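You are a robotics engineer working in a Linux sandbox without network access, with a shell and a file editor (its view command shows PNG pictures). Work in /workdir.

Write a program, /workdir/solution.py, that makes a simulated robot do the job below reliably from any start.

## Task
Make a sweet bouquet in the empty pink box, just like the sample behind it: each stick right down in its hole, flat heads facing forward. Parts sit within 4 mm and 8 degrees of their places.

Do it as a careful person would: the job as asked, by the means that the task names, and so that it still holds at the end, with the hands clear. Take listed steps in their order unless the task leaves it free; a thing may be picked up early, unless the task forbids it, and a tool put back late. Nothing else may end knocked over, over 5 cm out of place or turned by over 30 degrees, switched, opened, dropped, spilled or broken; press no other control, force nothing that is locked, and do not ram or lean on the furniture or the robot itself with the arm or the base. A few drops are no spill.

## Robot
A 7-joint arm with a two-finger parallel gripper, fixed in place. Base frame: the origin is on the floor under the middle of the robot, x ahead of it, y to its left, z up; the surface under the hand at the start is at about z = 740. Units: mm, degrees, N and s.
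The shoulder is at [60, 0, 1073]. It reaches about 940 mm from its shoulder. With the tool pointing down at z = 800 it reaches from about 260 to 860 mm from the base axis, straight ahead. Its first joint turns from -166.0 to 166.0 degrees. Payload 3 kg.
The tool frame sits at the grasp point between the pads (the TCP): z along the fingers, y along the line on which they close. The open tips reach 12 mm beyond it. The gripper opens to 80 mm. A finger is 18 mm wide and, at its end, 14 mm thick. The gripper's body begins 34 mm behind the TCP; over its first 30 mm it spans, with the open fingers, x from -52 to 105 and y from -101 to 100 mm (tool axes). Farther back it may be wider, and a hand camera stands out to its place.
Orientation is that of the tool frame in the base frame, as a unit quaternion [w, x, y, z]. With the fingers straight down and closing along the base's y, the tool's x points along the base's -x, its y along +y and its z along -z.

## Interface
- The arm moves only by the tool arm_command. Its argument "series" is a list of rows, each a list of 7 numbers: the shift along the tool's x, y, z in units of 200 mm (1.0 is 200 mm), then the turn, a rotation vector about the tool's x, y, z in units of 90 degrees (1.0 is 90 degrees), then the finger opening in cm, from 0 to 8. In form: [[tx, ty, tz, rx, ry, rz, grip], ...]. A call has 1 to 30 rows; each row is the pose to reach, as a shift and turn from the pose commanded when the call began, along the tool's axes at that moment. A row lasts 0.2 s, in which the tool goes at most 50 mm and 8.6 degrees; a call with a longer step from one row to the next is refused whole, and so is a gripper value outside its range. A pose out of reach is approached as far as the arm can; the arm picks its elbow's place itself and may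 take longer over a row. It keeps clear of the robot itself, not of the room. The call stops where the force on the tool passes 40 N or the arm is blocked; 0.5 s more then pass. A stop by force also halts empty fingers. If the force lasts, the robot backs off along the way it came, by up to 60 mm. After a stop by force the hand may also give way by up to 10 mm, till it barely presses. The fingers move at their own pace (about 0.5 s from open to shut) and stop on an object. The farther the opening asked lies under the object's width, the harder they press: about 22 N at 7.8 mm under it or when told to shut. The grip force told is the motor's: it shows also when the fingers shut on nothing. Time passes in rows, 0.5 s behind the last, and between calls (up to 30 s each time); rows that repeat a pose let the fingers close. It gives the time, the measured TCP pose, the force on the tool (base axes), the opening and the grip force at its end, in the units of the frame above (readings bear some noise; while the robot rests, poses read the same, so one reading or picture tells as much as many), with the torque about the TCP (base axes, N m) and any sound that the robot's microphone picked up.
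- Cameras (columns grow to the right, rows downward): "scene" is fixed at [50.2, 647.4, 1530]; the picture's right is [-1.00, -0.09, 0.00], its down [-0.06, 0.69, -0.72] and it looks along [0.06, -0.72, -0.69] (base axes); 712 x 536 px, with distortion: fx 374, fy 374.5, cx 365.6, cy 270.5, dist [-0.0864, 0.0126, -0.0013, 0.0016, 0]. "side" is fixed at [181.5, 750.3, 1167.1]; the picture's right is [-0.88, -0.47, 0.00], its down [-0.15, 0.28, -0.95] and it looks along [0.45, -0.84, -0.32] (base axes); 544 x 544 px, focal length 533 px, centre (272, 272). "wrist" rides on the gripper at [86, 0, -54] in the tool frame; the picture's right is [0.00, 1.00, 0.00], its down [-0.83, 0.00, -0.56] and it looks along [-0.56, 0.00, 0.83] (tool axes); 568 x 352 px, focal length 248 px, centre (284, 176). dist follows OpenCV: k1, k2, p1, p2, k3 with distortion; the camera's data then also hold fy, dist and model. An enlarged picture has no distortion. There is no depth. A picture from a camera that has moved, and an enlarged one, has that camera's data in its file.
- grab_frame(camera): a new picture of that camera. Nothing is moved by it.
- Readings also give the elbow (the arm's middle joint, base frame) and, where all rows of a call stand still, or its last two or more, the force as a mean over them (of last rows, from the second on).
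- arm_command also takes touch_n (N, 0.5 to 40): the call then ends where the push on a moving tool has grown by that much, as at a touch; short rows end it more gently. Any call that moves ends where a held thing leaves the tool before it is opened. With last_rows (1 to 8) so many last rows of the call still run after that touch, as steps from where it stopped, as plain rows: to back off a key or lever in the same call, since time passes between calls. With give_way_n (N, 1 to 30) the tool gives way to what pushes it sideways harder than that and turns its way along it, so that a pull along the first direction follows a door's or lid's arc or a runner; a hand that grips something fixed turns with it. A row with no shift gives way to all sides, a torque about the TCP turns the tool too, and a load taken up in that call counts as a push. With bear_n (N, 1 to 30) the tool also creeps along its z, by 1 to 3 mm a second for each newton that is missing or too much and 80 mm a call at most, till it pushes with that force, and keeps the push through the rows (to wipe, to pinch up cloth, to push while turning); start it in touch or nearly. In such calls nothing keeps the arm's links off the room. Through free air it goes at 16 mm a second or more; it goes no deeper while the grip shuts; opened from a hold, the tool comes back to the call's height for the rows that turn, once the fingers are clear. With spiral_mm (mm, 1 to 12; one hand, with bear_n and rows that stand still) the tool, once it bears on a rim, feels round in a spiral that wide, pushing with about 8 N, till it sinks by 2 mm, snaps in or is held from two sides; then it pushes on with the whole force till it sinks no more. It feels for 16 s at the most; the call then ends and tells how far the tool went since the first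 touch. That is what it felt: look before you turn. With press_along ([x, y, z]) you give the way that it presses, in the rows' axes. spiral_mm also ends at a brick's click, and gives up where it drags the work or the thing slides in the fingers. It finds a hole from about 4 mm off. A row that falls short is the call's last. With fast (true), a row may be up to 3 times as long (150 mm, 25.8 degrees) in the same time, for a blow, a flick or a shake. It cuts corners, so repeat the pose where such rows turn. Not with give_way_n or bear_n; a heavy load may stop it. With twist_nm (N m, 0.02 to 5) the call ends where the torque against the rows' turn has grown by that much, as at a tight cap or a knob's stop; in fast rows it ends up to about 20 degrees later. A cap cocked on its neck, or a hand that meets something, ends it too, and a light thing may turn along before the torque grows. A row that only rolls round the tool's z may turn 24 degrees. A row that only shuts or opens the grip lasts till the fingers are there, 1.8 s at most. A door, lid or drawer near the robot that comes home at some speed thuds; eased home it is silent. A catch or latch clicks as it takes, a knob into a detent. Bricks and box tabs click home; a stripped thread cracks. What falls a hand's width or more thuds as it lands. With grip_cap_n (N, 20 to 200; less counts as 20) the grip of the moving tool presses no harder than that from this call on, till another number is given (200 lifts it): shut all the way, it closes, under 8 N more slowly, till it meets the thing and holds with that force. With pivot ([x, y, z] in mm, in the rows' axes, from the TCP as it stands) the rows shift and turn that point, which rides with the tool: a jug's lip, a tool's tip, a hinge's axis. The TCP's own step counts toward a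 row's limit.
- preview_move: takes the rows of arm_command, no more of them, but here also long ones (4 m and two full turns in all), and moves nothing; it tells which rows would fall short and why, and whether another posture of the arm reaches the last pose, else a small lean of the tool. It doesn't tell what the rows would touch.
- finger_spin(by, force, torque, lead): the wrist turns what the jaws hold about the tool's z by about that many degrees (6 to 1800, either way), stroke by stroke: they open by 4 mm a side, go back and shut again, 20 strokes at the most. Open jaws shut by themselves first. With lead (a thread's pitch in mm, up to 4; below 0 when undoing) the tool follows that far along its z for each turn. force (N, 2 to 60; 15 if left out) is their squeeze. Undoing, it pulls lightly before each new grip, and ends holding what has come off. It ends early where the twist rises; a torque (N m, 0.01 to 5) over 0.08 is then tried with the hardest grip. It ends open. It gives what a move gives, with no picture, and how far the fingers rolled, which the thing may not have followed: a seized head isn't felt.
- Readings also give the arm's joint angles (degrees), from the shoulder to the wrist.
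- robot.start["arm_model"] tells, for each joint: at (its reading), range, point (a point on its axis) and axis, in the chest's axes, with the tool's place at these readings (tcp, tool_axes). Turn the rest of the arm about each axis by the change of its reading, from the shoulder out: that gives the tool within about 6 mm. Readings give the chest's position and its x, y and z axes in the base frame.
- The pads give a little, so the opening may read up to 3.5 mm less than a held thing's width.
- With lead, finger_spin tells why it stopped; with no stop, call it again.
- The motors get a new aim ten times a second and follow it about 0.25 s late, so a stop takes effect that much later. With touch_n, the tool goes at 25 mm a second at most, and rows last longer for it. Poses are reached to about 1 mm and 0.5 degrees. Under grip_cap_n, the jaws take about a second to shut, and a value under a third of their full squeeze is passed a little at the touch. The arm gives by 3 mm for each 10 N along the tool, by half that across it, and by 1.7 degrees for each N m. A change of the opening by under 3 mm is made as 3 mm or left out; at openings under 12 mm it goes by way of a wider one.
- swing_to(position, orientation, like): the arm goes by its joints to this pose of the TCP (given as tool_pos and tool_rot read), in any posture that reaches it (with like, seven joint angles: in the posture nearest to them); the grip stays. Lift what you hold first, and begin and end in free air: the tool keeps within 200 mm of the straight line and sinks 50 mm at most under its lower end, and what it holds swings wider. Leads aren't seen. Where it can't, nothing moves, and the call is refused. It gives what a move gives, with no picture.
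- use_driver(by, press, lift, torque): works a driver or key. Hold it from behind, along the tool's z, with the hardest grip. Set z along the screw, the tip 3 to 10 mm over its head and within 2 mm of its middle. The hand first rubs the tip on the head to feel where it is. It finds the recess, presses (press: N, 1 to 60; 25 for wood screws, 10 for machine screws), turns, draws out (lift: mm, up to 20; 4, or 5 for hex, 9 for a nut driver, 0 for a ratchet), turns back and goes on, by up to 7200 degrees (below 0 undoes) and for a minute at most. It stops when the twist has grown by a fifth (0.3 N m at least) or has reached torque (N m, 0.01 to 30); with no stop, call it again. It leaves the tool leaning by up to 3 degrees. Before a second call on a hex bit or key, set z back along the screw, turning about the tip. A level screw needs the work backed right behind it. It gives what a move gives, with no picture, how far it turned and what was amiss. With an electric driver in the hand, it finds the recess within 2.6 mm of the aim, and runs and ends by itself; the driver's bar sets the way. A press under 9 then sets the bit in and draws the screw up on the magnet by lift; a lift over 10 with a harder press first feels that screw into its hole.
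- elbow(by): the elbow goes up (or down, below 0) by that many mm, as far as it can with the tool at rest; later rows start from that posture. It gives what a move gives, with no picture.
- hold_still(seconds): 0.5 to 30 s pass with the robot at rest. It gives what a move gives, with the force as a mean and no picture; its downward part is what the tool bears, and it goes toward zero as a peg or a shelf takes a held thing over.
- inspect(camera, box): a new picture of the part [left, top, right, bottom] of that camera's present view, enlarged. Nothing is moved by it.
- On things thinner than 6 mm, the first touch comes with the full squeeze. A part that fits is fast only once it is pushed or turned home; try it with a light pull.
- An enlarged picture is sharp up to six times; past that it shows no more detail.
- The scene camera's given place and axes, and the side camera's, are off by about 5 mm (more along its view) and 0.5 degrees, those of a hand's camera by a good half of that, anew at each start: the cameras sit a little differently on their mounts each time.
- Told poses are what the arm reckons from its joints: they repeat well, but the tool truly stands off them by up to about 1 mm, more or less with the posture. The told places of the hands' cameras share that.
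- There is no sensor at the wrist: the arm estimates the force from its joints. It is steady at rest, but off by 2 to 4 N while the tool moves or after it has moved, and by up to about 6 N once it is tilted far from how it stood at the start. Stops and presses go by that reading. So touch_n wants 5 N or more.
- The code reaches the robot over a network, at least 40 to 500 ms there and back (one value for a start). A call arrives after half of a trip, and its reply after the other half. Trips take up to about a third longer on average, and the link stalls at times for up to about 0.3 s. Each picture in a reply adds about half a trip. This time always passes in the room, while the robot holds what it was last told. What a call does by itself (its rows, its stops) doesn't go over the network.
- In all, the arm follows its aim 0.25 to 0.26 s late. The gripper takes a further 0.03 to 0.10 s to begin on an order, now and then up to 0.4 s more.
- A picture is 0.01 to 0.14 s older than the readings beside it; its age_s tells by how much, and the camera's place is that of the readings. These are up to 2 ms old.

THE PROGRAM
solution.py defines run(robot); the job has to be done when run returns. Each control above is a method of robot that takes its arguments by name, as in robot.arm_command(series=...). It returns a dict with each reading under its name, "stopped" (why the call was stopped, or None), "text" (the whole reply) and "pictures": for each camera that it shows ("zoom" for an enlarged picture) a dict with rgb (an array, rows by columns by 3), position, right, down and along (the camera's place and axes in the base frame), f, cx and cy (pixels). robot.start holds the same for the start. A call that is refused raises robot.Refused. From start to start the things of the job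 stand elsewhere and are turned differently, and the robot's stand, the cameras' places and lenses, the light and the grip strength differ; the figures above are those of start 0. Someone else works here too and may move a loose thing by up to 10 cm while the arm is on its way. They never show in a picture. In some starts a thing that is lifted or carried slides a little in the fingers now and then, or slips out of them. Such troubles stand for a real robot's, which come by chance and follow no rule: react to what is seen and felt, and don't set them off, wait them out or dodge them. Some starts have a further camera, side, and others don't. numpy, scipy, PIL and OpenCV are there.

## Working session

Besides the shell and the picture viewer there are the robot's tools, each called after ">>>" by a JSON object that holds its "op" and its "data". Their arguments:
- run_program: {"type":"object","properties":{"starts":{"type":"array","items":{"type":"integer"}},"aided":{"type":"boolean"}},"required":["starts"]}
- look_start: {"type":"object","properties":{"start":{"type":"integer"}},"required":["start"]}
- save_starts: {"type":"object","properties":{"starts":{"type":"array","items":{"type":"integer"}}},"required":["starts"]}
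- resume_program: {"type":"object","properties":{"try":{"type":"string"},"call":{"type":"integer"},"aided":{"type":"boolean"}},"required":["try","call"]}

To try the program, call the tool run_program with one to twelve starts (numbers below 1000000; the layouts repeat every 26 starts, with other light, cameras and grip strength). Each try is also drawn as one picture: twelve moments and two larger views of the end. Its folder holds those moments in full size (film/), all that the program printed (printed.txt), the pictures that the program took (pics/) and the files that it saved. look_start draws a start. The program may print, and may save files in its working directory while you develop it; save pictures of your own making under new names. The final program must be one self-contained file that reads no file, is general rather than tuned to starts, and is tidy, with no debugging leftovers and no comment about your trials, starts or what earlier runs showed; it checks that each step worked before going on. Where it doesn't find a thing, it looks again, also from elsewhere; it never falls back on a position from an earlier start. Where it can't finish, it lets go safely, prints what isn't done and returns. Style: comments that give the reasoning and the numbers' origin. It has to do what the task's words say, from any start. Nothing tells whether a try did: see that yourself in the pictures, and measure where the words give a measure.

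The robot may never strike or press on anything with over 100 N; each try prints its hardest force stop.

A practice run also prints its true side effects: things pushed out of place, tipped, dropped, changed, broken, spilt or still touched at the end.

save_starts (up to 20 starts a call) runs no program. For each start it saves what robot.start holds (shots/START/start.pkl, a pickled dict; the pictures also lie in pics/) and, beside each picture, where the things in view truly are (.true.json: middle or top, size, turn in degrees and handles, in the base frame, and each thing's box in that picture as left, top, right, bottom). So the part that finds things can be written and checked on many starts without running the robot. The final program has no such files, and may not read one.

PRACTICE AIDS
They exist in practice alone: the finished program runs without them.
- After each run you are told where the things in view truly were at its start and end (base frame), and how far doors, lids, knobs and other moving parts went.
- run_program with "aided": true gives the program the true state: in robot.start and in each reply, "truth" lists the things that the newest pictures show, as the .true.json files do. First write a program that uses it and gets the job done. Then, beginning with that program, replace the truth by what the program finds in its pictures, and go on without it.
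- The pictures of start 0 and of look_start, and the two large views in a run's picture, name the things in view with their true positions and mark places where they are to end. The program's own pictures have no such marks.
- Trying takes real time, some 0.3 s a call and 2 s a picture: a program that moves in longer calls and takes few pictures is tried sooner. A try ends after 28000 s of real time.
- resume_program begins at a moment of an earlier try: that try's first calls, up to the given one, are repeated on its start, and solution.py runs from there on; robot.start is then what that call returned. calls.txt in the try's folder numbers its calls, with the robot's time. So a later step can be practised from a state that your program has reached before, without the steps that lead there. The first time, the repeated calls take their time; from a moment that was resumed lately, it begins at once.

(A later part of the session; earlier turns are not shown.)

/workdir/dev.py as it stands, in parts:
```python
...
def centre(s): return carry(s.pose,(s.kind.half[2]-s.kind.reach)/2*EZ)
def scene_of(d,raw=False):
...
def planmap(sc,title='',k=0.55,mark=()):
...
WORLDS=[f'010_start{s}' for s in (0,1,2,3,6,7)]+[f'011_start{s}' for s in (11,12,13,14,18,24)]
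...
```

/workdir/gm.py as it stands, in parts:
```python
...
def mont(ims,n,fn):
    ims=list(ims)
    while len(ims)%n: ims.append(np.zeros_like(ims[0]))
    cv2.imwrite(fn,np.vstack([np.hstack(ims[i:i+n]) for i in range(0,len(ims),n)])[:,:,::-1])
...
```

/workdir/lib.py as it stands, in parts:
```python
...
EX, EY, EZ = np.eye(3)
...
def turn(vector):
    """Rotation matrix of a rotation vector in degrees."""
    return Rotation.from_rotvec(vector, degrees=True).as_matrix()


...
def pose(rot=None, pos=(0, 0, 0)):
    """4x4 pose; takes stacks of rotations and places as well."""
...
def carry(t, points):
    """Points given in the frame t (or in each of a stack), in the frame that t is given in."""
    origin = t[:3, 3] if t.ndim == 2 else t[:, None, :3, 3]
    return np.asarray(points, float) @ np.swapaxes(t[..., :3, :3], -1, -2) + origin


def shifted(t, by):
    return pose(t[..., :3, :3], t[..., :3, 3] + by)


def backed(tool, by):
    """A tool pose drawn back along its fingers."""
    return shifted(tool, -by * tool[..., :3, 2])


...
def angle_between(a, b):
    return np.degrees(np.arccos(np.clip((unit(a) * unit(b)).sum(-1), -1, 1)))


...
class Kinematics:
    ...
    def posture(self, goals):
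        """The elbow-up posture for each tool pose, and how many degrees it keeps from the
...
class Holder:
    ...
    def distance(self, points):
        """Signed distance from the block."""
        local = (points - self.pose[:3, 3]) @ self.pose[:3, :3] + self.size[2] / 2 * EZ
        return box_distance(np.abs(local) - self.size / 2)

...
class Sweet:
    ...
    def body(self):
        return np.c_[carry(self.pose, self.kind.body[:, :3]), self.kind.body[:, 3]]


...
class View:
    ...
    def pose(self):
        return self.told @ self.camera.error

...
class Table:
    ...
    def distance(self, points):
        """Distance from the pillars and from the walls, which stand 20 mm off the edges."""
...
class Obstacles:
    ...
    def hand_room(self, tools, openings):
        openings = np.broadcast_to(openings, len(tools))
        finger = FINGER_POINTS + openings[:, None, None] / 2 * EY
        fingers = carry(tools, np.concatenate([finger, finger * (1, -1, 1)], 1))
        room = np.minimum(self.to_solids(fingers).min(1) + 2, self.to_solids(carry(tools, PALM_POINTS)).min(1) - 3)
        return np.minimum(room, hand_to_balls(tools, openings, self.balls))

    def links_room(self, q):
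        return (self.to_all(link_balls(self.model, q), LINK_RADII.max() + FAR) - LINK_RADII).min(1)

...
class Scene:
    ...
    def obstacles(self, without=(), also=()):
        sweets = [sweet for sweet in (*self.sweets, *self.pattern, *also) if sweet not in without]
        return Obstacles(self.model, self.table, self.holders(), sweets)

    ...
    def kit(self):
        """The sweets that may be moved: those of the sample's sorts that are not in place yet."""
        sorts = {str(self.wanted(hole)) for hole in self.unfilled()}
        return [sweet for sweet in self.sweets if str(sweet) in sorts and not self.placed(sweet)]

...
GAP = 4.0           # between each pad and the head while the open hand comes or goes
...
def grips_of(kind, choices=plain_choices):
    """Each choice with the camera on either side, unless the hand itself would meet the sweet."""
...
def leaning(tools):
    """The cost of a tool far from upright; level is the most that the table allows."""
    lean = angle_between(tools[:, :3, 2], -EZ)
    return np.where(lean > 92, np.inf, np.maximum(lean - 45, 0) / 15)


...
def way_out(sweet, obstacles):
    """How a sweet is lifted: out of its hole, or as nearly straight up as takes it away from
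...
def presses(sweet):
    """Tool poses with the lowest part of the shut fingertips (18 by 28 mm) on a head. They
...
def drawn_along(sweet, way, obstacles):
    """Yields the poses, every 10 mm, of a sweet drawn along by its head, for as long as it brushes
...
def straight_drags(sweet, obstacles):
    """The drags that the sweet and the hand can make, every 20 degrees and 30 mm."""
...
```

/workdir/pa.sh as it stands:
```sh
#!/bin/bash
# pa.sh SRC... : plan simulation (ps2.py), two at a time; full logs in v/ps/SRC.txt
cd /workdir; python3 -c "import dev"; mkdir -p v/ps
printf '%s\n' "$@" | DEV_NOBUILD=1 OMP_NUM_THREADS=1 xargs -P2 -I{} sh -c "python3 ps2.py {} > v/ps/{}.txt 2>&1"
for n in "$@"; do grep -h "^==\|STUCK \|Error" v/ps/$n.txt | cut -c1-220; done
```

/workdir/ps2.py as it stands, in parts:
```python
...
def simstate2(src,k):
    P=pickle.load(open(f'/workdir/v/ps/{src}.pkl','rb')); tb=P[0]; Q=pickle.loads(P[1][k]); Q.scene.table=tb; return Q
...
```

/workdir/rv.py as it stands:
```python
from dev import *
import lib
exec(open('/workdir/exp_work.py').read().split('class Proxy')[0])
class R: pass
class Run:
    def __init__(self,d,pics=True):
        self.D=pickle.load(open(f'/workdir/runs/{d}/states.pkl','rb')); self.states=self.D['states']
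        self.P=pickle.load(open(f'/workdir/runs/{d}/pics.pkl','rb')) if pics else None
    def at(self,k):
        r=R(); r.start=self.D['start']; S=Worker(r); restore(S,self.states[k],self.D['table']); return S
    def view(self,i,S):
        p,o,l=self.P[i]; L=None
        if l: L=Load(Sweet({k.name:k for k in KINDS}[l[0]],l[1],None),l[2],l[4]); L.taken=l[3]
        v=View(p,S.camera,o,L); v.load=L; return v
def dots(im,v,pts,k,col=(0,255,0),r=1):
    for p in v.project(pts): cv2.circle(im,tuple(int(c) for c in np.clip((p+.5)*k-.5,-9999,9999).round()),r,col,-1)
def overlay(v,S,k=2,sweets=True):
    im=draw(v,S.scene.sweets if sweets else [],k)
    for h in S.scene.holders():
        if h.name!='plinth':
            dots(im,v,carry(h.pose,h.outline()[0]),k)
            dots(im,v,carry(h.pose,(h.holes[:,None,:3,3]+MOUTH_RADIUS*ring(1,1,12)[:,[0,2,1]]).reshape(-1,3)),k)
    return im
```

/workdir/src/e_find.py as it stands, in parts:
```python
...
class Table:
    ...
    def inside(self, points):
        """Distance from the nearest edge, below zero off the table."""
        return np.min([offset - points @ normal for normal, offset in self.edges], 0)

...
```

```bash
cd /workdir && cat v/pa_known.txt; cat src/h_scene.py | sed -n 1,250p
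```

```text
== 0 19 moves 51 s drags 0 table 0 emptied 0 unsquared [0] 
== 1 22 moves 65 s drags 1 table 2 emptied 0 unsquared [0] 
== 2 26 moves 110 s drags 1 table 2 emptied 0 unsquared [0] 
== 3 22 moves 40 s drags 0 table 1 emptied 0 unsquared [0] 
== 4 23 moves 79 s drags 1 table 0 emptied 0 unsquared [0] 
== 5 25 moves 55 s drags 0 table 3 emptied 0 unsquared [0] 
== 6 23 moves 63 s drags 1 table 1 emptied 0 unsquared [0] 
== 7 25 moves 59 s drags 0 table 1 emptied 0 unsquared [0] 
== 8 24 moves 127 s drags 0 table 2 emptied 0 unsquared [0] 
== 9 29 moves 176 s drags 5 table 2 emptied 0 unsquared [0] 
== 10 21 moves 25 s drags 0 table 1 emptied 0 unsquared [0] 
== 11 27 moves 104 s drags 3 table 1 emptied 0 unsquared [0] 
== 12 22 moves 49 s drags 0 table 0 emptied 0 unsquared [0] 
== 13 23 moves 46 s drags 2 table 0 emptied 0 unsquared [0] 
== 14 20 moves 31 s drags 0 table 0 emptied 0 unsquared [0] 
== 15 21 moves 31 s drags 0 table 1 emptied 0 unsquared [0] 
== 16 20 moves 33 s drags 0 table 0 emptied 0 unsquared [0] 
== 17 22 moves 60 s drags 1 table 1 emptied 0 unsquared [0] 
== 18 22 moves 45 s drags 0 table 1 emptied 0 unsquared [0] 
== 19 29 moves 190 s drags 2 table 1 emptied 0 unsquared [0] 
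== 20 22 moves 48 s drags 1 table 0 emptied 0 unsquared [0] 
== 21 28 moves 135 s drags 2 table 1 emptied 0 unsquared [0] 
== 22 23 moves 55 s drags 0 table 3 emptied 0 unsquared [0] 
== 23 24 moves 62 s drags 1 table 1 emptied 0 unsquared [0] 
== 24 30 moves 100 s drags 2 table 2 emptied 0 unsquared [0] 
== 25 23 moves 41 s drags 1 table 0 emptied 0 unsquared [0] 


# ---------------------------------------------------------------- what is known of the scene

class Scene:
    """The table and the things on it, as the pictures have shown them so far."""

    def __init__(self, model):
        self.model, self.table = model, None
        # A stick left quite upright may fall into its hole's corner, 4.5 mm off at a tall
        # one's middle. Leaned a little, it rests against a side, as those in the fan do.
        self.box, self.sample, self.stands = bouquet_box("box", 0.7 * PLAY), bouquet_box("sample"), []
        self.sweets = []        # those of the kit, wherever they are
        self.pattern = []       # those of the sample

    def holders(self):
        found = [holder for holder in (self.box, *self.stands, self.sample) if holder.pose is not None]
        return found + [plinth(self.sample)] if self.sample.pose is not None else found

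    def obstacles(self, without=(), also=()):
        sweets = [sweet for sweet in (*self.sweets, *self.pattern, *also) if sweet not in without]
        return Obstacles(self.model, self.table, self.holders(), sweets)

    def free_holes(self, holder):
        taken = {sweet.hole for sweet in self.sweets + self.pattern if sweet.holder is holder}
        return [hole for hole in range(len(holder.holes)) if hole not in taken]

    def wanted(self, hole):
        """The sample's sweet in a hole."""
        return next((sweet for sweet in self.pattern if sweet.hole == hole), None)

    def placed(self, sweet):
        return sweet.holder is self.box and str(sweet) == str(self.wanted(sweet.hole))

    def unfilled(self):
        filled = {sweet.hole for sweet in self.sweets if self.placed(sweet)}
        return sorted(sweet.hole for sweet in self.pattern if sweet.hole not in filled)

    def kit(self):
        """The sweets that may be moved: those of the sample's sorts that are not in place yet."""
        sorts = {str(self.wanted(hole)) for hole in self.unfilled()}
        return [sweet for sweet in self.sweets if str(sweet) in sorts and not self.placed(sweet)]

    def refit_holder(self, holder, views, reaches=(4, 2, 1.5), known=False, calibrate=False):
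        """Fits a block anew, with the sweets in it. It is left as it was if it does not fit
        (False) or is not in view (None). A known block that has stayed scores over 0.5."""
        before = holder.pose
        share = fit_holder(holder, views, reaches, self.free_holes(holder), known=known, calibrate=calibrate)
        if share is None or share < (0.4 if known else 0.15):
            holder.pose = before
            return None if share is None else False
        for sweet in self.sweets:
            if sweet.holder is holder:
                sweet.pose = holder.pose @ inverse(before) @ sweet.pose
        return True

    def find_box(self, views):
        """Other white patches (the card, the sample) show no holes: the box's are 0.2 to 0.5
        darker. When it is sought anew, most of them may be filled, but the sample is known."""
        places = [snap_to_holes(self.box, place, views) for place in search_holder(self.box, views, self.table.z + self.box.size[2])
                  if not self.pattern or self.sample.distance(place[:3, 3]) > 30]
        contrasts = [np.percentile(hole_contrast(self.box, place, views), 95 if self.pattern else 70) for place in places]
        self.box.pose = places[int(np.argmax(contrasts))] if max(contrasts, default=0) > 0.1 else None
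        if self.box.pose is not None and not self.refit_holder(self.box, views, (8, 4, 2)):
            self.box.pose = None

    def find_stands(self, views):
        """A stand is nearly square, so only the fit of its rims tells which way it lies."""
        for place in search_holder(stand(), views, self.table.z + stand().size[2]):
            if self.table.inside(place[:3, 3]) > 50 and all(other.distance(place[:3, 3]) > 50 for other in self.holders()):
                blocks = stand(), stand()
                for block, yaw in zip(blocks, (0, 90)):
                    block.pose = snap_to_holes(block, place @ pose(turn(yaw * EZ)), views)
                shares = [fit_holder(block, views, (4, 2, 1.5)) or 0 for block in blocks]
                if max(shares) > 0.25:
                    self.stands.append(blocks[int(np.argmax(shares))])

    def blind(self, view, sweet):
        return blind_spots(view, sweet, self.sweets + self.pattern, self.holders())

    def clear_views(self, sweet, views):
        """The views that show the most of a sweet, eight at the most, and their blind spots."""
        rated = []
        for view in views:
            if view.frames(sweet.pose[:3, 3], 10):
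                blind = self.blind(view, sweet)
                rated.append((colour_share(sweet, [view], [blind])[1] * view.scale(sweet.pose[:3, 3]), view, blind))
        rated = sorted(rated, key=lambda entry: -entry[0])[:8]
        return [entry[1] for entry in rated], [entry[2] for entry in rated]

    def lying_flat(self, sweet):
        """The pose near a sweet's in which it lies flat on the table or a block, if there is one."""
        middle, up = sweet.pose[:3, 3], sweet.pose[:3, 2]
        levels = [self.table.z] + [holder.pose[2, 3] for holder in self.holders()]
        gaps = np.array(levels) + sweet.kind.half[1] - middle[2]
        gap = gaps[np.abs(gaps).argmin()]
        if abs(gap) < 3 and sweet.kind is BALL:
            return shifted(sweet.pose, gap * EZ)
        if abs(gap) < 3 and abs(up[2]) < 0.04 and abs(sweet.pose[2, 1]) > 0.96:
            return frame_of(up * (1, 1, 0), sweet.pose[2, 1] * EZ, middle + gap * EZ)
        return None

    def sunk(self, sweet):
        """How deep a sweet's stick would lie in the table or in a block, apart from its holes."""
        stick = carry(sweet.pose, np.outer(span(0.3, 1, 0.05), sweet.kind.tip))
        depths = [self.table.z - stick[:, 2]]
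        for holder in (holder for holder in self.holders() if len(holder.holes)):
            from_holes = np.linalg.norm(carry(inverse(holder.pose @ holder.holes), stick)[..., :2], axis=-1).min(0)
            depths.append(-holder.distance(stick) * (from_holes > MOUTH_RADIUS))
        return np.max(depths)

    def refit(self, sweet, views, blinds, loosely=False):
        """Fits a sweet within what its support leaves free. Gives how well it fits, from 0
        to 1 (true ones score over 0.3), or None if too little of it is in view. For a sweet
        that is known, a third of its colour will do, as glare may take the rest."""
        def coloured():
            return min(1, colour_share(sweet, views, blinds)[0] * (1 if loosely else 3))

        if colour_share(sweet, views, blinds)[1] < 0.4:
            return None
        if sweet.holder:        # a stick is loose in its hole by 2 degrees, about the hole's middle
            anchor = sweet.holder.pose @ sweet.holder.holes[sweet.hole] @ pose(pos=-HOLE_DEPTH / 2 * EZ)
            spin = 20 if len(views) > 1 else 3      # one view hardly shows how a face is turned
            return fit_sweet(sweet, views, blinds, anchor, (0.7, 0.7, 1, 1.5, 1.5, spin))[0] * coloured()
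        leeway = (10, 10, 10, 15, 15, 15) if loosely else (4, 4, 1, 1.5, 1.5, 5)
        outline, stick = fit_sweet(sweet, views, blinds, pose(pos=sweet.pose[:3, 3]), leeway)
        flat = self.lying_flat(sweet)
        if flat is not None:
            sweet.pose, tilt = flat, 2 if sweet.kind is BALL else 0.2
            fit_sweet(sweet, views, blinds, pose(pos=flat[:3, 3]), (4, 4, 0.1, tilt, tilt, 5), (2.5, 2))
        return outline * coloured() * min(1, 0.3 + stick) * np.clip(1 - self.sunk(sweet) / 15, 0.2, 1)

    def rate(self, sweet, views):
        """Fits a sweet that is only supposed so far, from other beginnings too if need be."""
        views, blinds = self.clear_views(sweet, views)
        slides = [] if sweet.holder else [pose(pos=side * sweet.kind.half[2] / 2 * EZ) for side in (-1, 1)]
        spins = [] if sweet.kind is BALL else [pose(turn(angle * EZ)) for angle in (-50, 50, 90)]
        best = (0, sweet.pose)
        for place in sweet.pose @ np.array([np.eye(4), *slides, *spins]):
            sweet.pose = place
            if best[0] < 0.45 and colour_share(sweet, views, blinds)[0] > 0.3:
                quality = self.refit(sweet, views, blinds, loosely=True) or 0
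                best = max(best, (quality, sweet.pose), key=lambda entry: entry[0])
        sweet.pose = best[1]
        return best[0] and best[0] * (1 - colour_around(sweet, views, blinds)) ** 2

    def admit(self, supposed, views, into, least=0.25):
        """Takes up the supposed sweets that fit and have their place to themselves, best
        first; a stick in a hole is likelier than a loose one."""
        def crowded(sweet):
            return any(np.linalg.norm((sweet.pose - other.pose)[:3, 3]) < (22 if alike(sweet.colour, other.colour) else 10)
                       or sweet.holder and (sweet.holder, sweet.hole) == (other.holder, other.hole)
                       for other in self.sweets + self.pattern)

        supposed = [sweet for sweet in supposed if not crowded(sweet)]
        for sweet in supposed:
            sweet.quality = self.rate(sweet, views)
        for sweet in sorted(supposed, key=lambda sweet: -sweet.quality - 0.15 * bool(sweet.holder)):
            if sweet.quality > least and not crowded(sweet):
                into.append(sweet)

    def read_holes(self, holder, views, into):
        """Supposes each sort in each free hole. Sweets that are known hide others, so it
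        is done till nothing more turns up."""
        count = -1
        while count < len(into):
            count = len(into)
            supposed = [Sweet(kind, colour, holder.seat(hole, kind), holder, hole)
                        for hole in self.free_holes(holder) for kind, colour in SORTS]
            self.admit([sweet for sweet in supposed if colour_share(sweet, views)[0] > 0.2], views, into)

    def bearers(self, colour, middle, views):
        """The sweets that a head of this colour at this place may belong to. A stick hardly
        shows against the white box, so there it is supposed all round."""
        on_box = self.box.distance(middle) < 20 and middle[2] > self.box.pose[2, 3]
        supposed, level = [], [turn(about * EZ) @ EX for about in range(0, 360, 15) if on_box]
        for kind in [kind for kind in KINDS if colour in kind.colours]:
            supposed += [Sweet(kind, colour, frame_of(-way, EZ, middle))
                         for way in stick_directions(kind, middle, views, self.holders(), self.table) + level]
            supposed += [Sweet(kind, colour, holder.seat(hole, kind), holder, hole)
                         for holder in (self.box, *self.stands) for hole in self.free_holes(holder)
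                         if np.linalg.norm(holder.seat(hole, kind)[:3, 3] - middle) < 10]
        return supposed

    def find_strays(self, views):
        heads = []
        for colour, middle in stray_heads(views, self.sweets + self.pattern, self.holders(), self.table):
            if all(other != colour or np.linalg.norm(middle - place) > 15 for other, place in heads):
                heads.append((colour, middle))
        self.admit([sweet for head in heads for sweet in self.bearers(*head, views)], views, self.sweets)

    def review(self, sweet, views):
        """Decides anew, with close views, what a loose head belongs to, if to a sweet at all."""
        self.sweets.remove(sweet)
        count = len(self.sweets)
        self.admit([sweet] + self.bearers(sweet.colour, sweet.pose[:3, 3], views), views, self.sweets,
                   0.25 if sweet.kind is BOW else 0.35)
        del self.sweets[count + 1:]
        for found in self.sweets[count:]:
            found.seen_close = True

    def find_sweets(self, views):
        """Keeps the known sweets that are still in their places and looks for the others."""
        for sweet in list(self.sweets):
            quality = self.refit(sweet, *self.clear_views(sweet, views))
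            if quality is not None and quality < 0.2:
                self.sweets.remove(sweet)
        for _ in range(2):
            for holder in (self.box, *self.stands):
                self.read_holes(holder, views, self.sweets)
            self.find_strays(views)

    def lacking(self, load=None):
        """The sorts of the sample of which the kit has shown too few."""
        held = [load.sweet] if load else []
        wanted, found = (Counter(map(str, sweets)) for sweets in (self.pattern, self.sweets + held))
        return list(wanted - found)


class Unfinished(Exception):
    """The job cannot be carried on."""


class Surprise(Exception):
    """Something is not as the scene has it, near a place or else at the work in hand."""

    def __init__(self, message, place=None):
        super().__init__(message)
        self.place = place


class Surveyor:
    """Takes the camera about and keeps the scene up to date."""

    def __init__(self, robot):
        self.robot, self.arm, self.camera = robot, Arm(robot), Camera(robot.start["pictures"]["wrist"])
        self.scene = Scene(self.arm.model)

    def picture(self, target=None, width=None):
        """The wrist camera's whole view, or so many mm of it round a target."""
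        camera, arm = self.camera, self.arm
        if width is None:
            picture = self.robot.grab_frame(camera="wrist")["pictures"]["wrist"]
        else:
            local = carry(inverse(arm.measured() @ MOUNT), target)
            half = camera.size / 2 * np.clip(width * camera.f / local[2] / camera.size[0], 1 / 6, 1)
            middle = np.clip(camera.centre + camera.f * local[:2] / local[2], half, camera.size - half)
            box = np.rint(np.r_[middle - half, middle + half]).astype(int).tolist()
            picture = self.robot.inspect(camera="wrist", box=box)["pictures"]["zoom"]
        return View(picture, camera, arm.width(), arm.load)
```

```bash
cd /workdir && sed -n 283,385p src/h_scene.py; sed -n 1,30p src/a_geom.py
```

```text
    def first_look(self):
        """Nothing is known of the room yet but that the way back toward the base is free. From
        there, three views of 98 degrees each, 50 apart, show the table and its walls."""
        views = [View(self.robot.start["pictures"]["wrist"], self.camera, self.arm.width())]
        outward = self.arm.aim[:3, 3] * (1, 1, 0)
        place = 330 * unit(outward) + (TABLE_Z + 380) * EZ
        self.arm.move(pose(self.arm.aim[:3, :3], place))
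        for aside in (-50, 0, 50):
            self.arm.move(pose(turn((heading(outward) + aside) * EZ) @ DOWN, place))
            views.append(self.picture())
        self.scene.table = Table(views, TABLE_Z)
        if not self.scene.table.found:
            raise Unfinished("the table was not found")
        return views

    def tour(self, attempt):
        """Views from above of the table round the box, every 190 mm; each attempt has its
        own places and goes farther. From 430 mm the hand passes over all that is not yet known."""
        table, box = self.scene.table, self.scene.box
        middle = 650 * unit(self.arm.aim[:3, 3] * (1, 1, 0)) if box.pose is None else box.pose[:3, 3] * (1, 1, 0)
        steps = 190 * (np.arange(-4, 5) + 0.5 * (attempt % 2))
        around = lattice(steps + 63 * (attempt // 2), steps, [0]) @ table.axes.T
        targets = middle + around[np.linalg.norm(around, axis=1) < 450 + 100 * attempt] + table.z * EZ
        radius = np.linalg.norm(targets[:, :2], axis=1)
        wanted = (radius > 420) & (radius < 950) & (table.inside(targets) > 60) & (table.pillar_distance(targets) > -80)
        targets, views = list(targets[wanted]), []
        while targets:
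            target = targets.pop(int(np.argmin(np.linalg.norm(targets - self.arm.aim[:3, 3], axis=1))))
            views += self.look(target, 430)
        return views

    def calibrate(self, views):
        """The box's holes, seen from all sides, tell how the camera really sits. Gives all the
        views so far; but if the box has been moved meanwhile, those are void and it begins anew."""
        scene, box, camera = self.scene, self.scene.box, self.camera
        close = self.look_round(box.pose[:3, 3], 290, 340, 4)
        scene.refit_holder(box, views + close, (8, 4, 4, 2, 1.5, 1.5), calibrate=True)
        camera.calibrated = True
        if not close or not scene.refit_holder(box, close, known=True):
            camera.calibrated, camera.error, box.pose = False, np.eye(4), None
            return self.first_look()
        scene.table = Table(views + close, box.pose[2, 3] - box.size[2])
        return views + close

    def read_sample(self, views):
        scene, sample = self.scene, self.scene.sample
        search_sample(sample, views, scene.table.z + PLINTH_HEIGHT + sample.size[2], scene.box)
        if sample.pose is None:
            return []
        middle, close = carry(sample.pose, 50 * EZ), []
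        for aside in (-25, 25):
            close += self.look(middle, 330, sample.pose[:3, :3] @ turn(aside * EY) @ (0, -0.6, 1), 420)
        scene.pattern.clear()
        scene.refit_holder(sample, views + close, (8, 4, 2))
        scene.read_holes(sample, views + close, scene.pattern)
        return close

    def survey(self, near=None):
        """Finds all that the job needs, looking again from elsewhere for what is lacking.
        Where a place is given, it looks there first."""
        scene = self.scene
        first = scene.table is None
        views = self.first_look() if first else []
        for attempt in range(0 if near is None else -1, 4):
            if first and scene.box.pose is None:
                scene.find_box(views)
            views += self.tour(attempt) if attempt >= 0 else self.look_round(near * (1, 1, 0) + scene.table.z * EZ, 430, None, 3, slant=18)
            if first:
                scene.table = Table(views, scene.table.z)
            for holder in (scene.box, *scene.stands):
                if holder.pose is not None and scene.refit_holder(holder, views, (6, 3, 1.5), known=not first) is False:
                    holder.pose = None
            scene.stands = [block for block in scene.stands if block.pose is not None]
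            scene.sweets = [sweet for sweet in scene.sweets if not sweet.holder or sweet.holder.pose is not None]
            if scene.box.pose is None:
                scene.find_box(views)
            if scene.box.pose is not None and not self.camera.calibrated:
                views = self.calibrate(views)
            if scene.box.pose is None:
                continue
            scene.find_stands(views)
            if first and (attempt or scene.free_holes(scene.sample)):
                views += self.read_sample(views)
            if first:
                scene.table.set_pillars(scene.holders(), scene.sweets)
            scene.find_sweets(views)
            for sweet in [sweet for sweet in scene.sweets if not sweet.holder and not sweet.seen_close]:
                views += self.close_views(sweet, 90 * attempt)
                scene.review(sweet, views)
            if scene.lacking(self.arm.load):
                scene.find_sweets(views)
            if first:
                scene.table.set_pillars(scene.holders(), scene.sweets)
            if not scene.lacking(self.arm.load) and not (first and scene.free_holes(scene.sample)):
                return
        if scene.box.pose is None or not scene.pattern:
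            raise Unfinished("the empty box or the sample was not found")
import functools
import itertools
from collections import Counter

import cv2
import numpy as np
from scipy import ndimage
from scipy.optimize import least_squares
from scipy.spatial import cKDTree
from scipy.spatial.transform import Rotation

# ---------------------------------------------------------------- geometry

EX, EY, EZ = np.eye(3)
DOWN = np.diag([-1.0, 1.0, -1.0])       # fingers down, closing along the base's y


def unit(v):
    v = np.asarray(v, float)
    return v / np.maximum(np.linalg.norm(v, axis=-1, keepdims=True), 1e-9)


def turn(vector):
    """Rotation matrix of a rotation vector in degrees."""
    return Rotation.from_rotvec(vector, degrees=True).as_matrix()


def turn_of(matrix):
    return Rotation.from_matrix(matrix).as_rotvec(degrees=True)
```

```bash
cd /workdir && cat v/pa_r0.txt | sed 's/unsquared \[0\]//'
```

```text
== r0 19 moves 40 s drags 0 table 0 emptied 0  
== r1 26 moves 75 s drags 1 table 2 emptied 0  
== r2 24 moves 40 s drags 0 table 2 emptied 0  
== r3 40 moves 231 s drags 1 table 3 emptied 2  STUCK
   STUCK [13] [('orange toffee', None, [170.0, 870.0, 748.0], 5)]
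== r4 21 moves 163 s drags 0 table 1 emptied 0  STUCK
   STUCK [14] [('gold star', None, [711.0, 175.0, 745.0], 0)]
== r5 59 moves 257 s drags 1 table 0 emptied 14 unsquared [11, 0] STUCK
   STUCK [3, 8] [('green ball', 'stand', [216.0, 730.0, 811.0], 120), ('pink swirl', None, [781.0, 185.0, 747.0], 0)]
== r6 23 moves 56 s drags 0 table 1 emptied 0  
== r7 22 moves 104 s drags 0 table 1 emptied 0  
== r8 33 moves 146 s drags 2 table 1 emptied 0  STUCK
   STUCK [4] [('yellow ball', None, [787.0, 174.0, 754.0], 0)]
== r9 26 moves 81 s drags 2 table 1 emptied 0  
== r10 23 moves 53 s drags 1 table 1 emptied 0  
== r11 24 moves 89 s drags 1 table 3 emptied 0  
== r12 22 moves 53 s drags 1 table 2 emptied 0  
== r13 24 moves 106 s drags 0 table 2 emptied 0  
== r14 21 moves 39 s drags 0 table 0 emptied 0  
== r15 26 moves 86 s drags 1 table 1 emptied 0  
== r16 21 moves 59 s drags 0 table 1 emptied 0  
== r17 23 moves 83 s drags 0 table 4 emptied 0  
== r18 21 moves 47 s drags 1 table 0 emptied 0  
== r19 26 moves 99 s drags 3 table 1 emptied 0  
== r20 21 moves 47 s drags 1 table 0 emptied 0  
== r21 21 moves 50 s drags 1 table 0 emptied 0  
== r22 20 moves 35 s drags 0 table 0 emptied 0  
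== r23 22 moves 61 s drags 0 table 2 emptied 0  
== r24 20 moves 36 s drags 0 table 0 emptied 0  
== r25 23 moves 72 s drags 1 table 1 emptied 0  
```

```bash
cd /workdir && cat > st.py <<'E'
from ps2 import *
ims=[]
for a in sys.argv[1:]:
    src,k=(a.split(':')+['-1'])[:2]; P=simstate2(src,int(k)); ims.append(planmap(P.scene,a,0.62)[:400])
mont(ims,2)
E
python3 st.py r3 r4 r5 r8; sed -n 14,42p v/ps/r3.txt | cut -c1-110; sed -n 2,36p v/ps/r5.txt | cut -c1-110; (./pa.sh $(seq -f "r%g" 26 77) > v/pa_r1.txt 2>&1 &) 
```

```text
   12 pink swirl box7->stand 0 face tilt 0 lean 4,0 cost 6.0 7s
   13 gold star stand6->stand 3 face tilt 0 lean 1,0 cost 6.0 11s
   14 blue swirl DRAG [-138.  116.] lean 20 cost 30.0 7s
   15 pink swirl stand0->box 7 edge tilt 30 lean 30,30 cost 2.5 8s
   16 pink swirl box7->box 7 face tilt 0 lean 4,4 cost 0.0 0s
   17 gold star stand3->stand 4 face tilt 0 lean 0,0 cost 9.0 6s
   18 pink swirl box7->stand 0 face tilt 0 lean 4,0 cost 9.0 5s
   19 pink swirl stand0->box 7 face tilt 0 lean 0,4 cost 0.0 8s
   20 orange toffee stand8->stand 0 face tilt 0 lean 1,0 cost 12.0 8s
   21 orange toffee stand0->stand 0 face tilt 0 lean 0,0 cost 15.0 8s
   22 blue swirl stand5->stand 0 face tilt 60 lean 60,60 cost 13.0 8s
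   23 orange toffee stand2->stand 3 face tilt 0 lean 0,0 cost 18.0 8s
   24 blue swirl stand0->box 6 face tilt 30 lean 30,18 cost 1.0 4s
   25 orange toffee stand3->stand 2 face tilt 0 lean 0,0 cost 21.0 5s
   26 orange toffee stand2->stand 0 face tilt 0 lean 0,0 cost 24.0 6s
   27 orange toffee stand0->stand 2 face tilt 0 lean 0,0 cost 27.0 5s
   28 orange toffee stand2->stand 6 face tilt 0 lean 0,0 cost 30.0 6s
   29 blue swirl loose->box 9 edge tilt 51 lean 40,50 cost 6.9 5s
   30 blue swirl box9->box 9 face tilt 0 lean 12,12 cost 0.0 0s
   31 pink swirl loose->stand 1 edge tilt 84 lean 10,84 cost 23.8 4s
   32 pink swirl stand1->box 8 face tilt 0 lean 0,4 cost 0.0 3s
   33 orange toffee stand0->box 11 face tilt 0 lean 0,9 cost 0.0 3s
   34 gold star stand7->box 10 face tilt 0 lean 1,17 cost 0.0 3s
   35 gold star stand4->box 14 face tilt 0 lean 0,17 cost 0.0 3s
   36 orange toffee stand6->box 12 face tilt 0 lean 0,2 cost 0.0 3s
   37 pink bow loose->table None edge tilt 90 lean 0,0 cost 26.7 6s
   38 pink bow loose->stand 0 edge tilt 70 lean 20,70 cost 28.6 13s
   39 pink bow stand0->box 0 edge tilt 15 lean 15,15 cost 5.7 3s
   STUCK [13] [('orange toffee', None, [170.0, 870.0, 748.0], 5)]
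    0 red ball stand6->box 5 ball tilt 0 lean 1,14 cost 0.0 5s
    1 yellow ball stand8->box 2 ball tilt 15 lean 16,13 cost 0.5 4s
    2 yellow ball stand6->box 4 ball tilt 0 lean 0,7 cost 0.0 3s
    3 green ball loose->stand 8 ball tilt 90 lean 0,90 cost 12.7 6s
    4 green ball stand8->box 3 ball tilt 15 lean 15,16 cost 0.5 3s
    5 red ball loose->stand 7 ball tilt 75 lean 15,75 cost 17.8 4s
    6 red ball stand7->box 1 ball tilt 15 lean 15,1 cost 0.5 3s
    7 blue swirl loose->stand 6 edge tilt 77 lean 20,77 cost 23.9 5s
    8 blue swirl DRAG [-45. -78.] lean 30 cost 49.9 6s
    9 blue swirl loose->box 9 edge tilt 50 lean 40,51 cost 7.6 4s
   10 blue swirl box9->box 9 face tilt 0 lean 12,12 cost 0.0 0s
   11 pink swirl stand5->box 7 edge tilt 15 lean 16,16 cost 2.0 3s
   12 pink swirl box7->box 7 face tilt 0 lean 4,4 cost 0.0 0s
   13 blue swirl stand6->box 6 face tilt 15 lean 15,3 cost 0.5 2s
   14 gold star stand2->box 14 face tilt 0 lean 1,17 cost 0.0 3s
   15 orange toffee stand0->box 12 face tilt 0 lean 1,2 cost 0.0 3s
   16 orange toffee stand0->box 13 face tilt 0 lean 1,9 cost 0.0 3s
   17 gold star stand1->box 10 face tilt 45 lean 46,28 cost 1.8 3s
   18 orange toffee box12->stand 0 face tilt 0 lean 2,0 cost 7.0 7s
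   19 orange toffee stand0->box 12 face tilt 0 lean 0,2 cost 0.0 4s
   20 orange toffee box12->stand 0 face tilt 0 lean 2,0 cost 10.0 6s
   21 orange toffee stand0->box 12 face tilt 0 lean 0,2 cost 0.0 3s
   22 gold star box10->stand 0 face tilt 45 lean 28,45 cost 7.7 5s
   23 gold star stand0->box 10 face tilt 45 lean 45,28 cost 1.7 3s
   24 gold star box10->stand 0 face tilt 45 lean 28,45 cost 10.7 5s
   25 gold star stand0->box 10 face tilt 45 lean 45,28 cost 1.7 2s
   26 orange toffee box13->stand 0 face tilt 0 lean 9,0 cost 18.4 5s
   27 orange toffee stand0->box 13 face tilt 0 lean 0,9 cost 0.0 3s
   28 orange toffee box13->stand 0 face tilt 0 lean 9,0 cost 21.4 5s
   29 orange toffee stand0->box 13 face tilt 0 lean 0,9 cost 0.0 3s
   30 green ball box3->stand 6 ball tilt 45 lean 45,45 cost 11.1 12s
   31 green ball stand6->stand 8 ball tilt 0 lean 0,0 cost 14.1 3s
   32 green ball stand8->stand 3 ball tilt 0 lean 0,0 cost 17.1 3s
   33 green ball stand3->stand 8 ball tilt 0 lean 0,0 cost 20.1 3s
   34 green ball stand8->stand 3 ball tilt 0 lean 0,0 cost 23.1 3s
```

View /workdir/v/a.png

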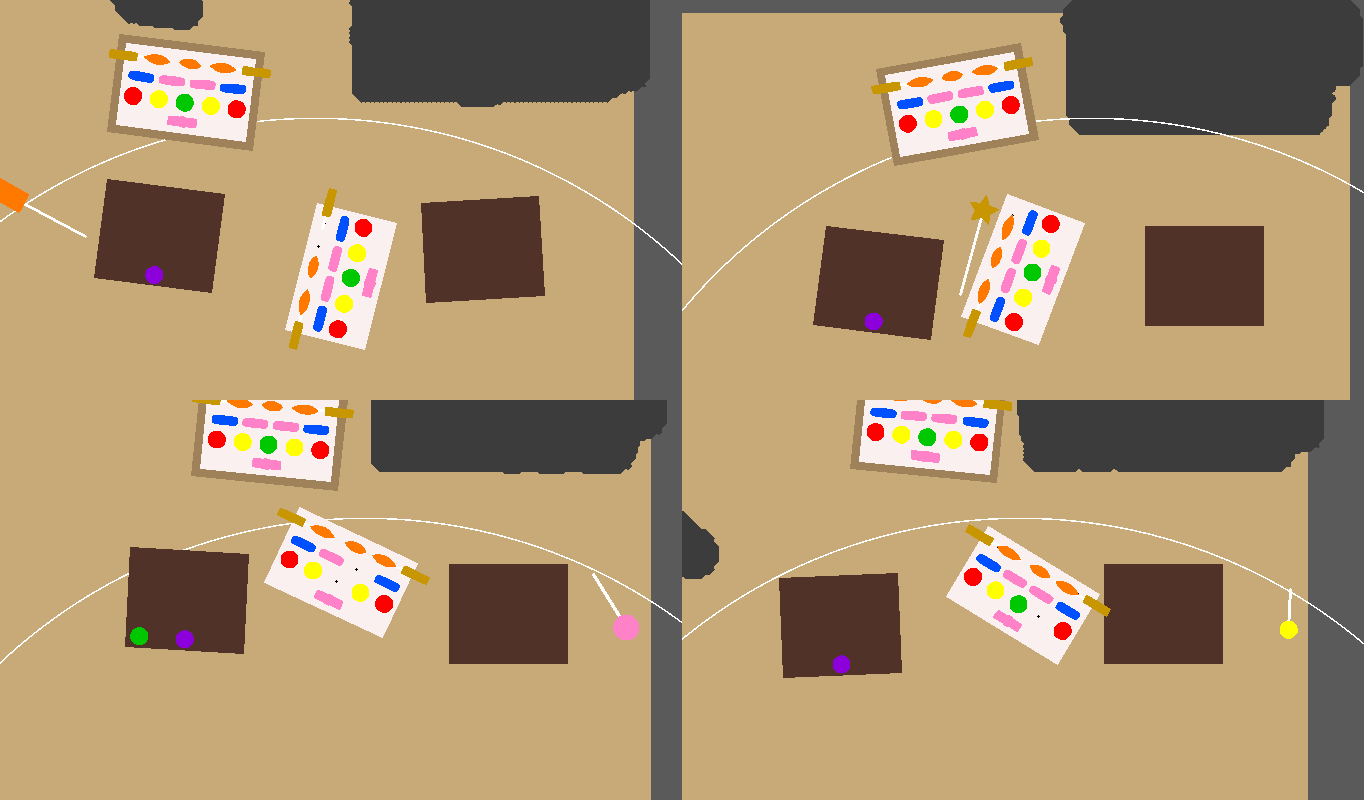

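```bash
cd /workdir && grep -n "class Table" -A95 src/e_find.py | grep -n -i "wall" -B1 -A3 | head -60; cat > why2.py <<'E'
from ps2 import *
for a in sys.argv[1:]:
    src,k=(a.split(':')+['-1'])[:2]; P=simstate2(src,int(k)); sc=P.scene
    for s in [s for s in sc.kit() if not s.holder]:
        ob=sc.obstacles([s]); out=way_out(s,ob); print(a,s,s.pose[:3,3],'r',np.linalg.norm(s.pose[:2,3]).round(),'inside',sc.table.inside(s.pose[:3,3]).round(),'out',out)
        g=grips_of(s.kind,tight_choices)+grips_of(s.kind); T=s.pose@g.holds; ok=np.isfinite(leaning(T)); g=g[ok]; T=T[ok]
        hand=np.min([ob.hand_room(backed(T,by),g.widths+2*GAP) for by in (0,20,40,60)],0)
        i=np.argsort(-hand)[:max(8,min((hand>-4).sum(),400))]; q,sl=ob.model.posture(T[i]); links=ob.links_room(q)
        for j in np.argsort(-np.min([hand[i],links-2,2*sl-8],0))[:4]: print('   pick hand',hand[i[j]].round(1),'links',links[j].round(),'slack',sl[j].round(),'w',g.widths[i[j]].round(),'lean',angle_between(T[i[j],:3,2],-EZ).round(),q[j].round())
        T=presses(s); hand=np.min([ob.hand_room(shifted(T,h*EZ),0) for h in (0,30,60)],0); q,sl=ob.model.posture(T); links=ob.links_room(q)
        for j in np.argsort(-np.min([hand,links,2*sl-4],0))[:2]: print('   press hand',hand[j].round(1),'links',links[j].round(),'slack',sl[j].round(),'lean',angle_between(T[j,:3,2],-EZ).round())
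        print('   drawn',[len(list(drawn_along(s,turn(a*EZ)@EX,ob))) for a in range(0,360,20)],len(straight_drags(s,ob)))
E
DEV_NOBUILD=1 python3 why2.py r4 r4:0 r5 r8 | cut -c1-150
```

```text
1-4:class Table:
2:5-    """The table top as far as it has been seen. A wall may stand at any edge but the one
3-6-    toward the robot, and whatever else hides the wood for good counts as a pillar of the
4-7-    instruction card's height and lean, as that is the only tall thing about."""
5-8-
--
29-32-        along = self.cells[wood > 0] @ self.axes[:, :2]
30:33-        self.edges, self.walls = [], []
31-34-        for axis, side in itertools.product((0, 1), (-1, 1)):
32-35-            # the outermost 100 cells are left out: a strip of 500 by 5 mm
33-36-            edge = (side * self.axes[:, axis], np.sort(side * along[:, axis])[-100] + self.STEP)
--
35-38-            if edge[1] > 0:
36:39-                self.walls.append(edge)
37-40-        self.set_pillars([], [])
38-41-
39-42-    def inside(self, points):
--
61-64-    def distance(self, points):
62:65-        """Distance from the pillars and from the walls, which stand 20 mm off the edges."""
63-66-        height = points[..., 2] - self.z
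64-67-        to_robot = min(self.edges, key=lambda edge: edge[1])[0]
65-68-        level = self.pillar_distance(points + (self.PILLAR_LEAN * height)[..., None] * to_robot)
66-69-        nearest = box_distance(np.stack([level / np.hypot(1, self.PILLAR_LEAN), height - self.PILLAR_HEIGHT], -1))
67:70-        for normal, offset in self.walls:
68-71-            nearest = np.minimum(nearest, offset + 10 - points @ normal)
69-72-        return nearest
70-73-
r4 gold star [710.6 175.1 745.3] r 732.0 inside 319.0 out [ 0.  0. 52.]
   pick hand -12.1 links -1.0 slack 24.0 w 46.0 lean 30.0 [10. 70.  2. 51. 10. 86. 23.]
   pick hand -12.1 links -4.0 slack 27.0 w 46.0 lean 30.0 [10. 69.  2. 54. 11. 85. 23.]
   pick hand -14.1 links -2.0 slack 24.0 w 46.0 lean 30.0 [10. 70.  2. 51. 10. 86. 23.]
   pick hand -14.1 links -5.0 slack 26.0 w 46.0 lean 30.0 [10. 69.  2. 53. 11. 85. 23.]
   press hand -5.3 links 4.0 slack -1.0 lean 30.0
   press hand -6.0 links 16.0 slack -1.0 lean 30.0
   drawn [7, 7, 8, 11, 3, 3, 4, 6, 16, 1, 0, 0, 0, 0, 0, 0, 1, 8] 0
r4:0 yellow ball [ 518.2 -321.5  752.9] r 610.0 inside 93.0 out [ 0.  0. 52.]
   pick hand 11.6 links 25.0 slack 19.0 w 4.0 lean 0.0 [ -36.   29.   -0.  133.   -0.   18. -190.]
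   pick hand 11.6 links 25.0 slack 41.0 w 4.0 lean 0.0 [-36.  29.  -0. 133.  -0.  18. -10.]
   pick hand 11.6 links 25.0 slack 43.0 w 4.0 lean 0.0 [-36.  30.  -0. 131.  -0.  19. -10.]
   pick hand 11.6 links 25.0 slack 30.0 w 4.0 lean 15.0 [-41.  32.   6. 137.   6.  -3. -17.]
   press hand 22.3 links 25.0 slack 24.0 lean 30.0
   press hand 21.2 links 25.0 slack 44.0 lean 10.0
   drawn [24, 9, 5, 3, 3, 24, 24, 24, 24, 23, 12, 6, 5, 4, 4, 5, 6, 12] 72
r4:0 gold star [710.6 175.1 745.3] r 732.0 inside 319.0 out [ 0.  0. 52.]
   pick hand -7.0 links 1.0 slack 49.0 w 4.0 lean 15.0 [13. 50.  2. 90.  7. 54. 25.]
   pick hand -7.0 links 1.0 slack 51.0 w 4.0 lean 15.0 [14. 48.  2. 93.  8. 52. 25.]
   pick hand -7.0 links 1.0 slack 49.0 w 4.0 lean 15.0 [  13.   50.    2.   90.    7.   54. -155.]
   pick hand -7.0 links 1.0 slack 51.0 w 4.0 lean 15.0 [  14.   48.    2.   93.    8.   52. -155.]
   press hand 3.2 links 9.0 slack 50.0 lean 10.0
   press hand 2.8 links 5.0 slack 53.0 lean 10.0
   drawn [7, 7, 8, 11, 3, 3, 4, 6, 16, 1, 0, 0, 0, 0, 0, 0, 1, 8] 20
r4:0 blue swirl [493.4 -33.6 745.3] r 494.0 inside 258.0 out [ 0.  0. 52.]
   pick hand 5.8 links 25.0 slack 9.0 w 40.0 lean 20.0 [-13.  29.   8. 155.   3. -24. -11.]
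   pick hand 5.8 links 25.0 slack 9.0 w 40.0 lean 20.0 [-13.  29.   8. 156.   3. -24. -11.]
   pick hand 5.8 links 25.0 slack 24.0 w 40.0 lean 0.0 [  -4.   24.   -0.  147.   -0.    9. -185.]
   pick hand 5.8 links 25.0 slack 24.0 w 40.0 lean 0.0 [  -5.   24.   -0.  147.   -0.    9. -185.]
   press hand 14.3 links 25.0 slack 30.0 lean 10.0
   press hand 14.3 links 25.0 slack 37.0 lean 30.0
   drawn [5, 2, 2, 1, 1, 2, 2, 5, 22, 20, 22, 24, 24, 4, 3, 4, 3, 3] 49
r4:0 green ball [527.  -51.5 752.9] r 530.0 inside 292.0 out [ 0.  0. 52.]
   pick hand 9.5 links 25.0 slack 33.0 w 27.0 lean 0.0 [ -6.  26.  -0. 141.  -0.  13.  32.]
   pick hand 9.5 links 25.0 slack 33.0 w 27.0 lean 0.0 [  -6.   26.   -0.  141.   -0.   13. -148.]
   pick hand 9.3 links 25.0 slack 34.0 w 27.0 lean 0.0 [  -7.   26.   -0.  140.   -0.   14. -133.]
   pick hand 9.3 links 25.0 slack 34.0 w 27.0 lean 0.0 [ -7.  26.  -0. 140.  -0.  14.  47.]
   press hand 24.1 links 25.0 slack 18.0 lean 20.0
   press hand 24.1 links 25.0 slack 18.0 lean 20.0
   drawn [24, 16, 11, 10, 5, 3, 2, 24, 24, 24, 24, 24, 4, 2, 2, 2, 3, 6] 69
r4:0 orange toffee [ 715.9 -176.1  746.3] r 737.0 inside 239.0 out [ 0.  0. 52.]
   pick hand 5.8 links 17.0 slack 22.0 w 57.0 lean 30.0 [ -9.  71.  -3.  49. -12.  86. -27.]
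   pick hand 5.0 links 25.0 slack 40.0 w 4.0 lean 15.0 [ -22.   59.    3.   73.   10.   58. -138.]
   pick hand 5.0 links 25.0 slack 39.0 w 4.0 lean 15.0 [ -23.   60.    3.   70.   10.   60. -138.]
   pick hand 5.0 links 25.0 slack 41.0 w 4.0 lean 15.0 [-22.  58.   3.  73.  10.  58.  42.]
   press hand 16.3 links 25.0 slack 22.0 lean 30.0
   press hand 16.3 links 25.0 slack 25.0 lean 30.0
   drawn [7, 7, 13, 20, 24, 6, 1, 0, 0, 0, 0, 0, 1, 3, 11, 13, 9, 7] 41
r4:0 pink swirl [576.  495.3 745.3] r 760.0 inside 341.0 out [ 0.  0. 52.]
   pick hand 5.8 links 25.0 slack 16.0 w 40.0 lean 20.0 [  45.   74.   -1.   43.   -2.   83. -187.]
   pick hand 5.8 links 25.0 slack 20.0 w 40.0 lean 20.0 [  45.   72.   -1.   47.   -2.   81. -187.]
   pick hand 5.8 links 25.0 slack 8.0 w 40.0 lean 10.0 [ 48.  56.  -3.  80. -10.  47. 111.]
   pick hand 5.8 links 25.0 slack 8.0 w 40.0 lean 10.0 [ 48.  56.  -3.  80. -10.  47. 111.]
   press hand 14.3 links 25.0 slack 12.0 lean 30.0
   press hand 14.3 links 25.0 slack 38.0 lean 30.0
   drawn [24, 24, 24, 24, 24, 24, 24, 24, 24, 24, 24, 4, 3, 3, 3, 4, 6, 24] 89
r5 pink swirl [781.4 184.6 746.8] r 803.0 inside 39.0 out [ 0.  0. 52.]
   pick hand -4.2 links 17.0 slack 29.0 w 40.0 lean 50.0 [ 31.  70. -12.  59. -42.  67. -58.]
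   pick hand 0.5 links 25.0 slack -1.0 w 4.0 lean 15.0 [ 24.  92.  -6.  10.  -6.  86. -52.]
   pick hand -3.7 links 25.0 slack -1.0 w 4.0 lean 30.0 [ 28.  94. -12.   8.  -9.  97. -51.]
   pick hand -0.2 links 25.0 slack -1.0 w 4.0 lean 15.0 [ 25.  92. -11.  10.  -1.  86. 119.]
   press hand -6.1 links 11.0 slack -1.0 lean 30.0
   press hand -6.1 links 10.0 slack 36.0 lean 30.0
   drawn [0, 0, 0, 0, 0, 0, 0, 0, 0, 0, 0, 0, 0, 0, 0, 0, 0, 0] 0
r8 yellow ball [787.2 173.6 753.6] r 806.0 inside 31.0 out [ 0.  0. 52.]
   pick hand -6.7 links 25.0 slack 33.0 w 27.0 lean 46.0 [ 30.  66. -12.  67. -42.  58. -47.]
   pick hand -8.4 links 21.0 slack 36.0 w 27.0 lean 46.0 [ 45.  63. -37.  92. -47.   9. -87.]
   pick hand -8.9 links 25.0 slack 20.0 w 27.0 lean 45.0 [  47.   66.  -40.   98.  -14.  -13. -116.]
   pick hand -10.3 links 25.0 slack 41.0 w 27.0 lean 36.0 [ 31.  58. -18.  86. -39.  27.  61.]
   press hand -5.5 links 13.0 slack 13.0 lean 30.0
   press hand -5.5 links 23.0 slack 43.0 lean 30.0
   drawn [0, 0, 0, 0, 0, 0, 0, 0, 0, 0, 0, 0, 0, 0, 0, 0, 0, 0] 0
```

```bash
cd /workdir && cat > t1.py <<'E'
from dev import *
L=[]
for n,d in enumerate(WORLDS):
    sc,W=scene_of(d)
    for s in sc.sweets:
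        if not s.holder:
            h=s.pose[:3,3]; L.append((round(float(sc.table.inside(h))),round(float(sc.table.inside(centre(s)))),round(float(sc.table.inside(carry(s.pose,s.kind.tip)))),round(np.linalg.norm(h[:2])),round(np.linalg.norm(centre(s)[:2])),round(float(sc.box.distance(s.body()[:,:3]).min())),round(min(float(b.distance(s.body()[:,:3]).min()) for b in sc.stands)),n,s.kind.name))
print(len(L)); print('edge',sorted(L)[:8]); print('far',sorted(L,key=lambda l:-l[3])[:8]); print('box',sorted(L,key=lambda l:l[5])[:14]); print(sorted(l[6] for l in L))
E
DEV_NOBUILD=1 python3 t1.py
```

```text
94
edge [(79, 98, 128, 779, 754, 260, 46, 23, 'ball'), (84, 109, 148, 665, 647, 226, 24, 10, 'ball'), (86, 75, 58, 869, 846, 267, 43, 13, 'swirl'), (90, 56, 4, 817, 791, 244, 59, 2, 'toffee'), (90, 68, 34, 744, 766, 314, 33, 8, 'ball'), (90, 91, 91, 784, 762, 327, 31, 5, 'ball'), (91, 67, 29, 780, 800, 286, 39, 20, 'ball'), (92, 67, 28, 752, 765, 310, 53, 6, 'ball')]
far [(99, 101, 105, 911, 864, 275, 33, 22, 'toffee'), (159, 115, 49, 907, 899, 254, 17, 11, 'toffee'), (239, 254, 231, 904, 872, 183, 9, 5, 'swirl'), (222, 213, 128, 897, 914, 152, 112, 25, 'toffee'), (222, 233, 188, 894, 878, 167, 63, 3, 'swirl'), (136, 97, 38, 885, 910, 272, 1, 11, 'swirl'), (264, 303, 362, 879, 859, 283, 57, 24, 'toffee'), (211, 155, 70, 878, 931, 298, 128, 12, 'toffee')]
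box [(375, 365, 305, 763, 724, 2, 23, 23, 'swirl'), (265, 321, 384, 767, 710, 3, 61, 14, 'toffee'), (360, 361, 322, 706, 666, 7, 15, 21, 'swirl'), (393, 354, 297, 659, 619, 14, 25, 1, 'swirl'), (370, 382, 328, 742, 708, 18, 41, 11, 'swirl'), (351, 376, 355, 710, 671, 21, 33, 0, 'swirl'), (355, 372, 397, 691, 667, 25, 0, 19, 'swirl'), (304, 339, 392, 782, 742, 30, 17, 11, 'toffee'), (298, 347, 380, 786, 730, 31, 9, 2, 'toffee'), (344, 336, 324, 699, 714, 32, 47, 0, 'swirl'), (297, 349, 363, 808, 752, 38, 4, 7, 'toffee'), (337, 337, 338, 794, 797, 42, 13, 17, 'swirl'), (226, 239, 259, 807, 791, 45, 104, 4, 'toffee'), (267, 323, 390, 874, 818, 52, 41, 8, 'toffee')]
[0, 0, 0, 0, 0, 0, 0, 0, 0, 1, 2, 2, 2, 3, 3, 3, 3, 4, 4, 4, 6, 7, 7, 9, 9, 9, 10, 11, 11, 12, 13, 13, 14, 14, 15, 15, 16, 17, 17, 17, 19, 20, 22, 23, 24, 24, 25, 25, 25, 26, 26, 26, 27, 27, 28, 30, 30, 31, 33, 33, 33, 36, 39, 41, 41, 43, 46, 46, 46, 47, 51, 52, 53, 55, 56, 57, 59, 61, 63, 63, 64, 74, 88, 100, 103, 104, 108, 112, 113, 117, 118, 128, 133, 146]
```

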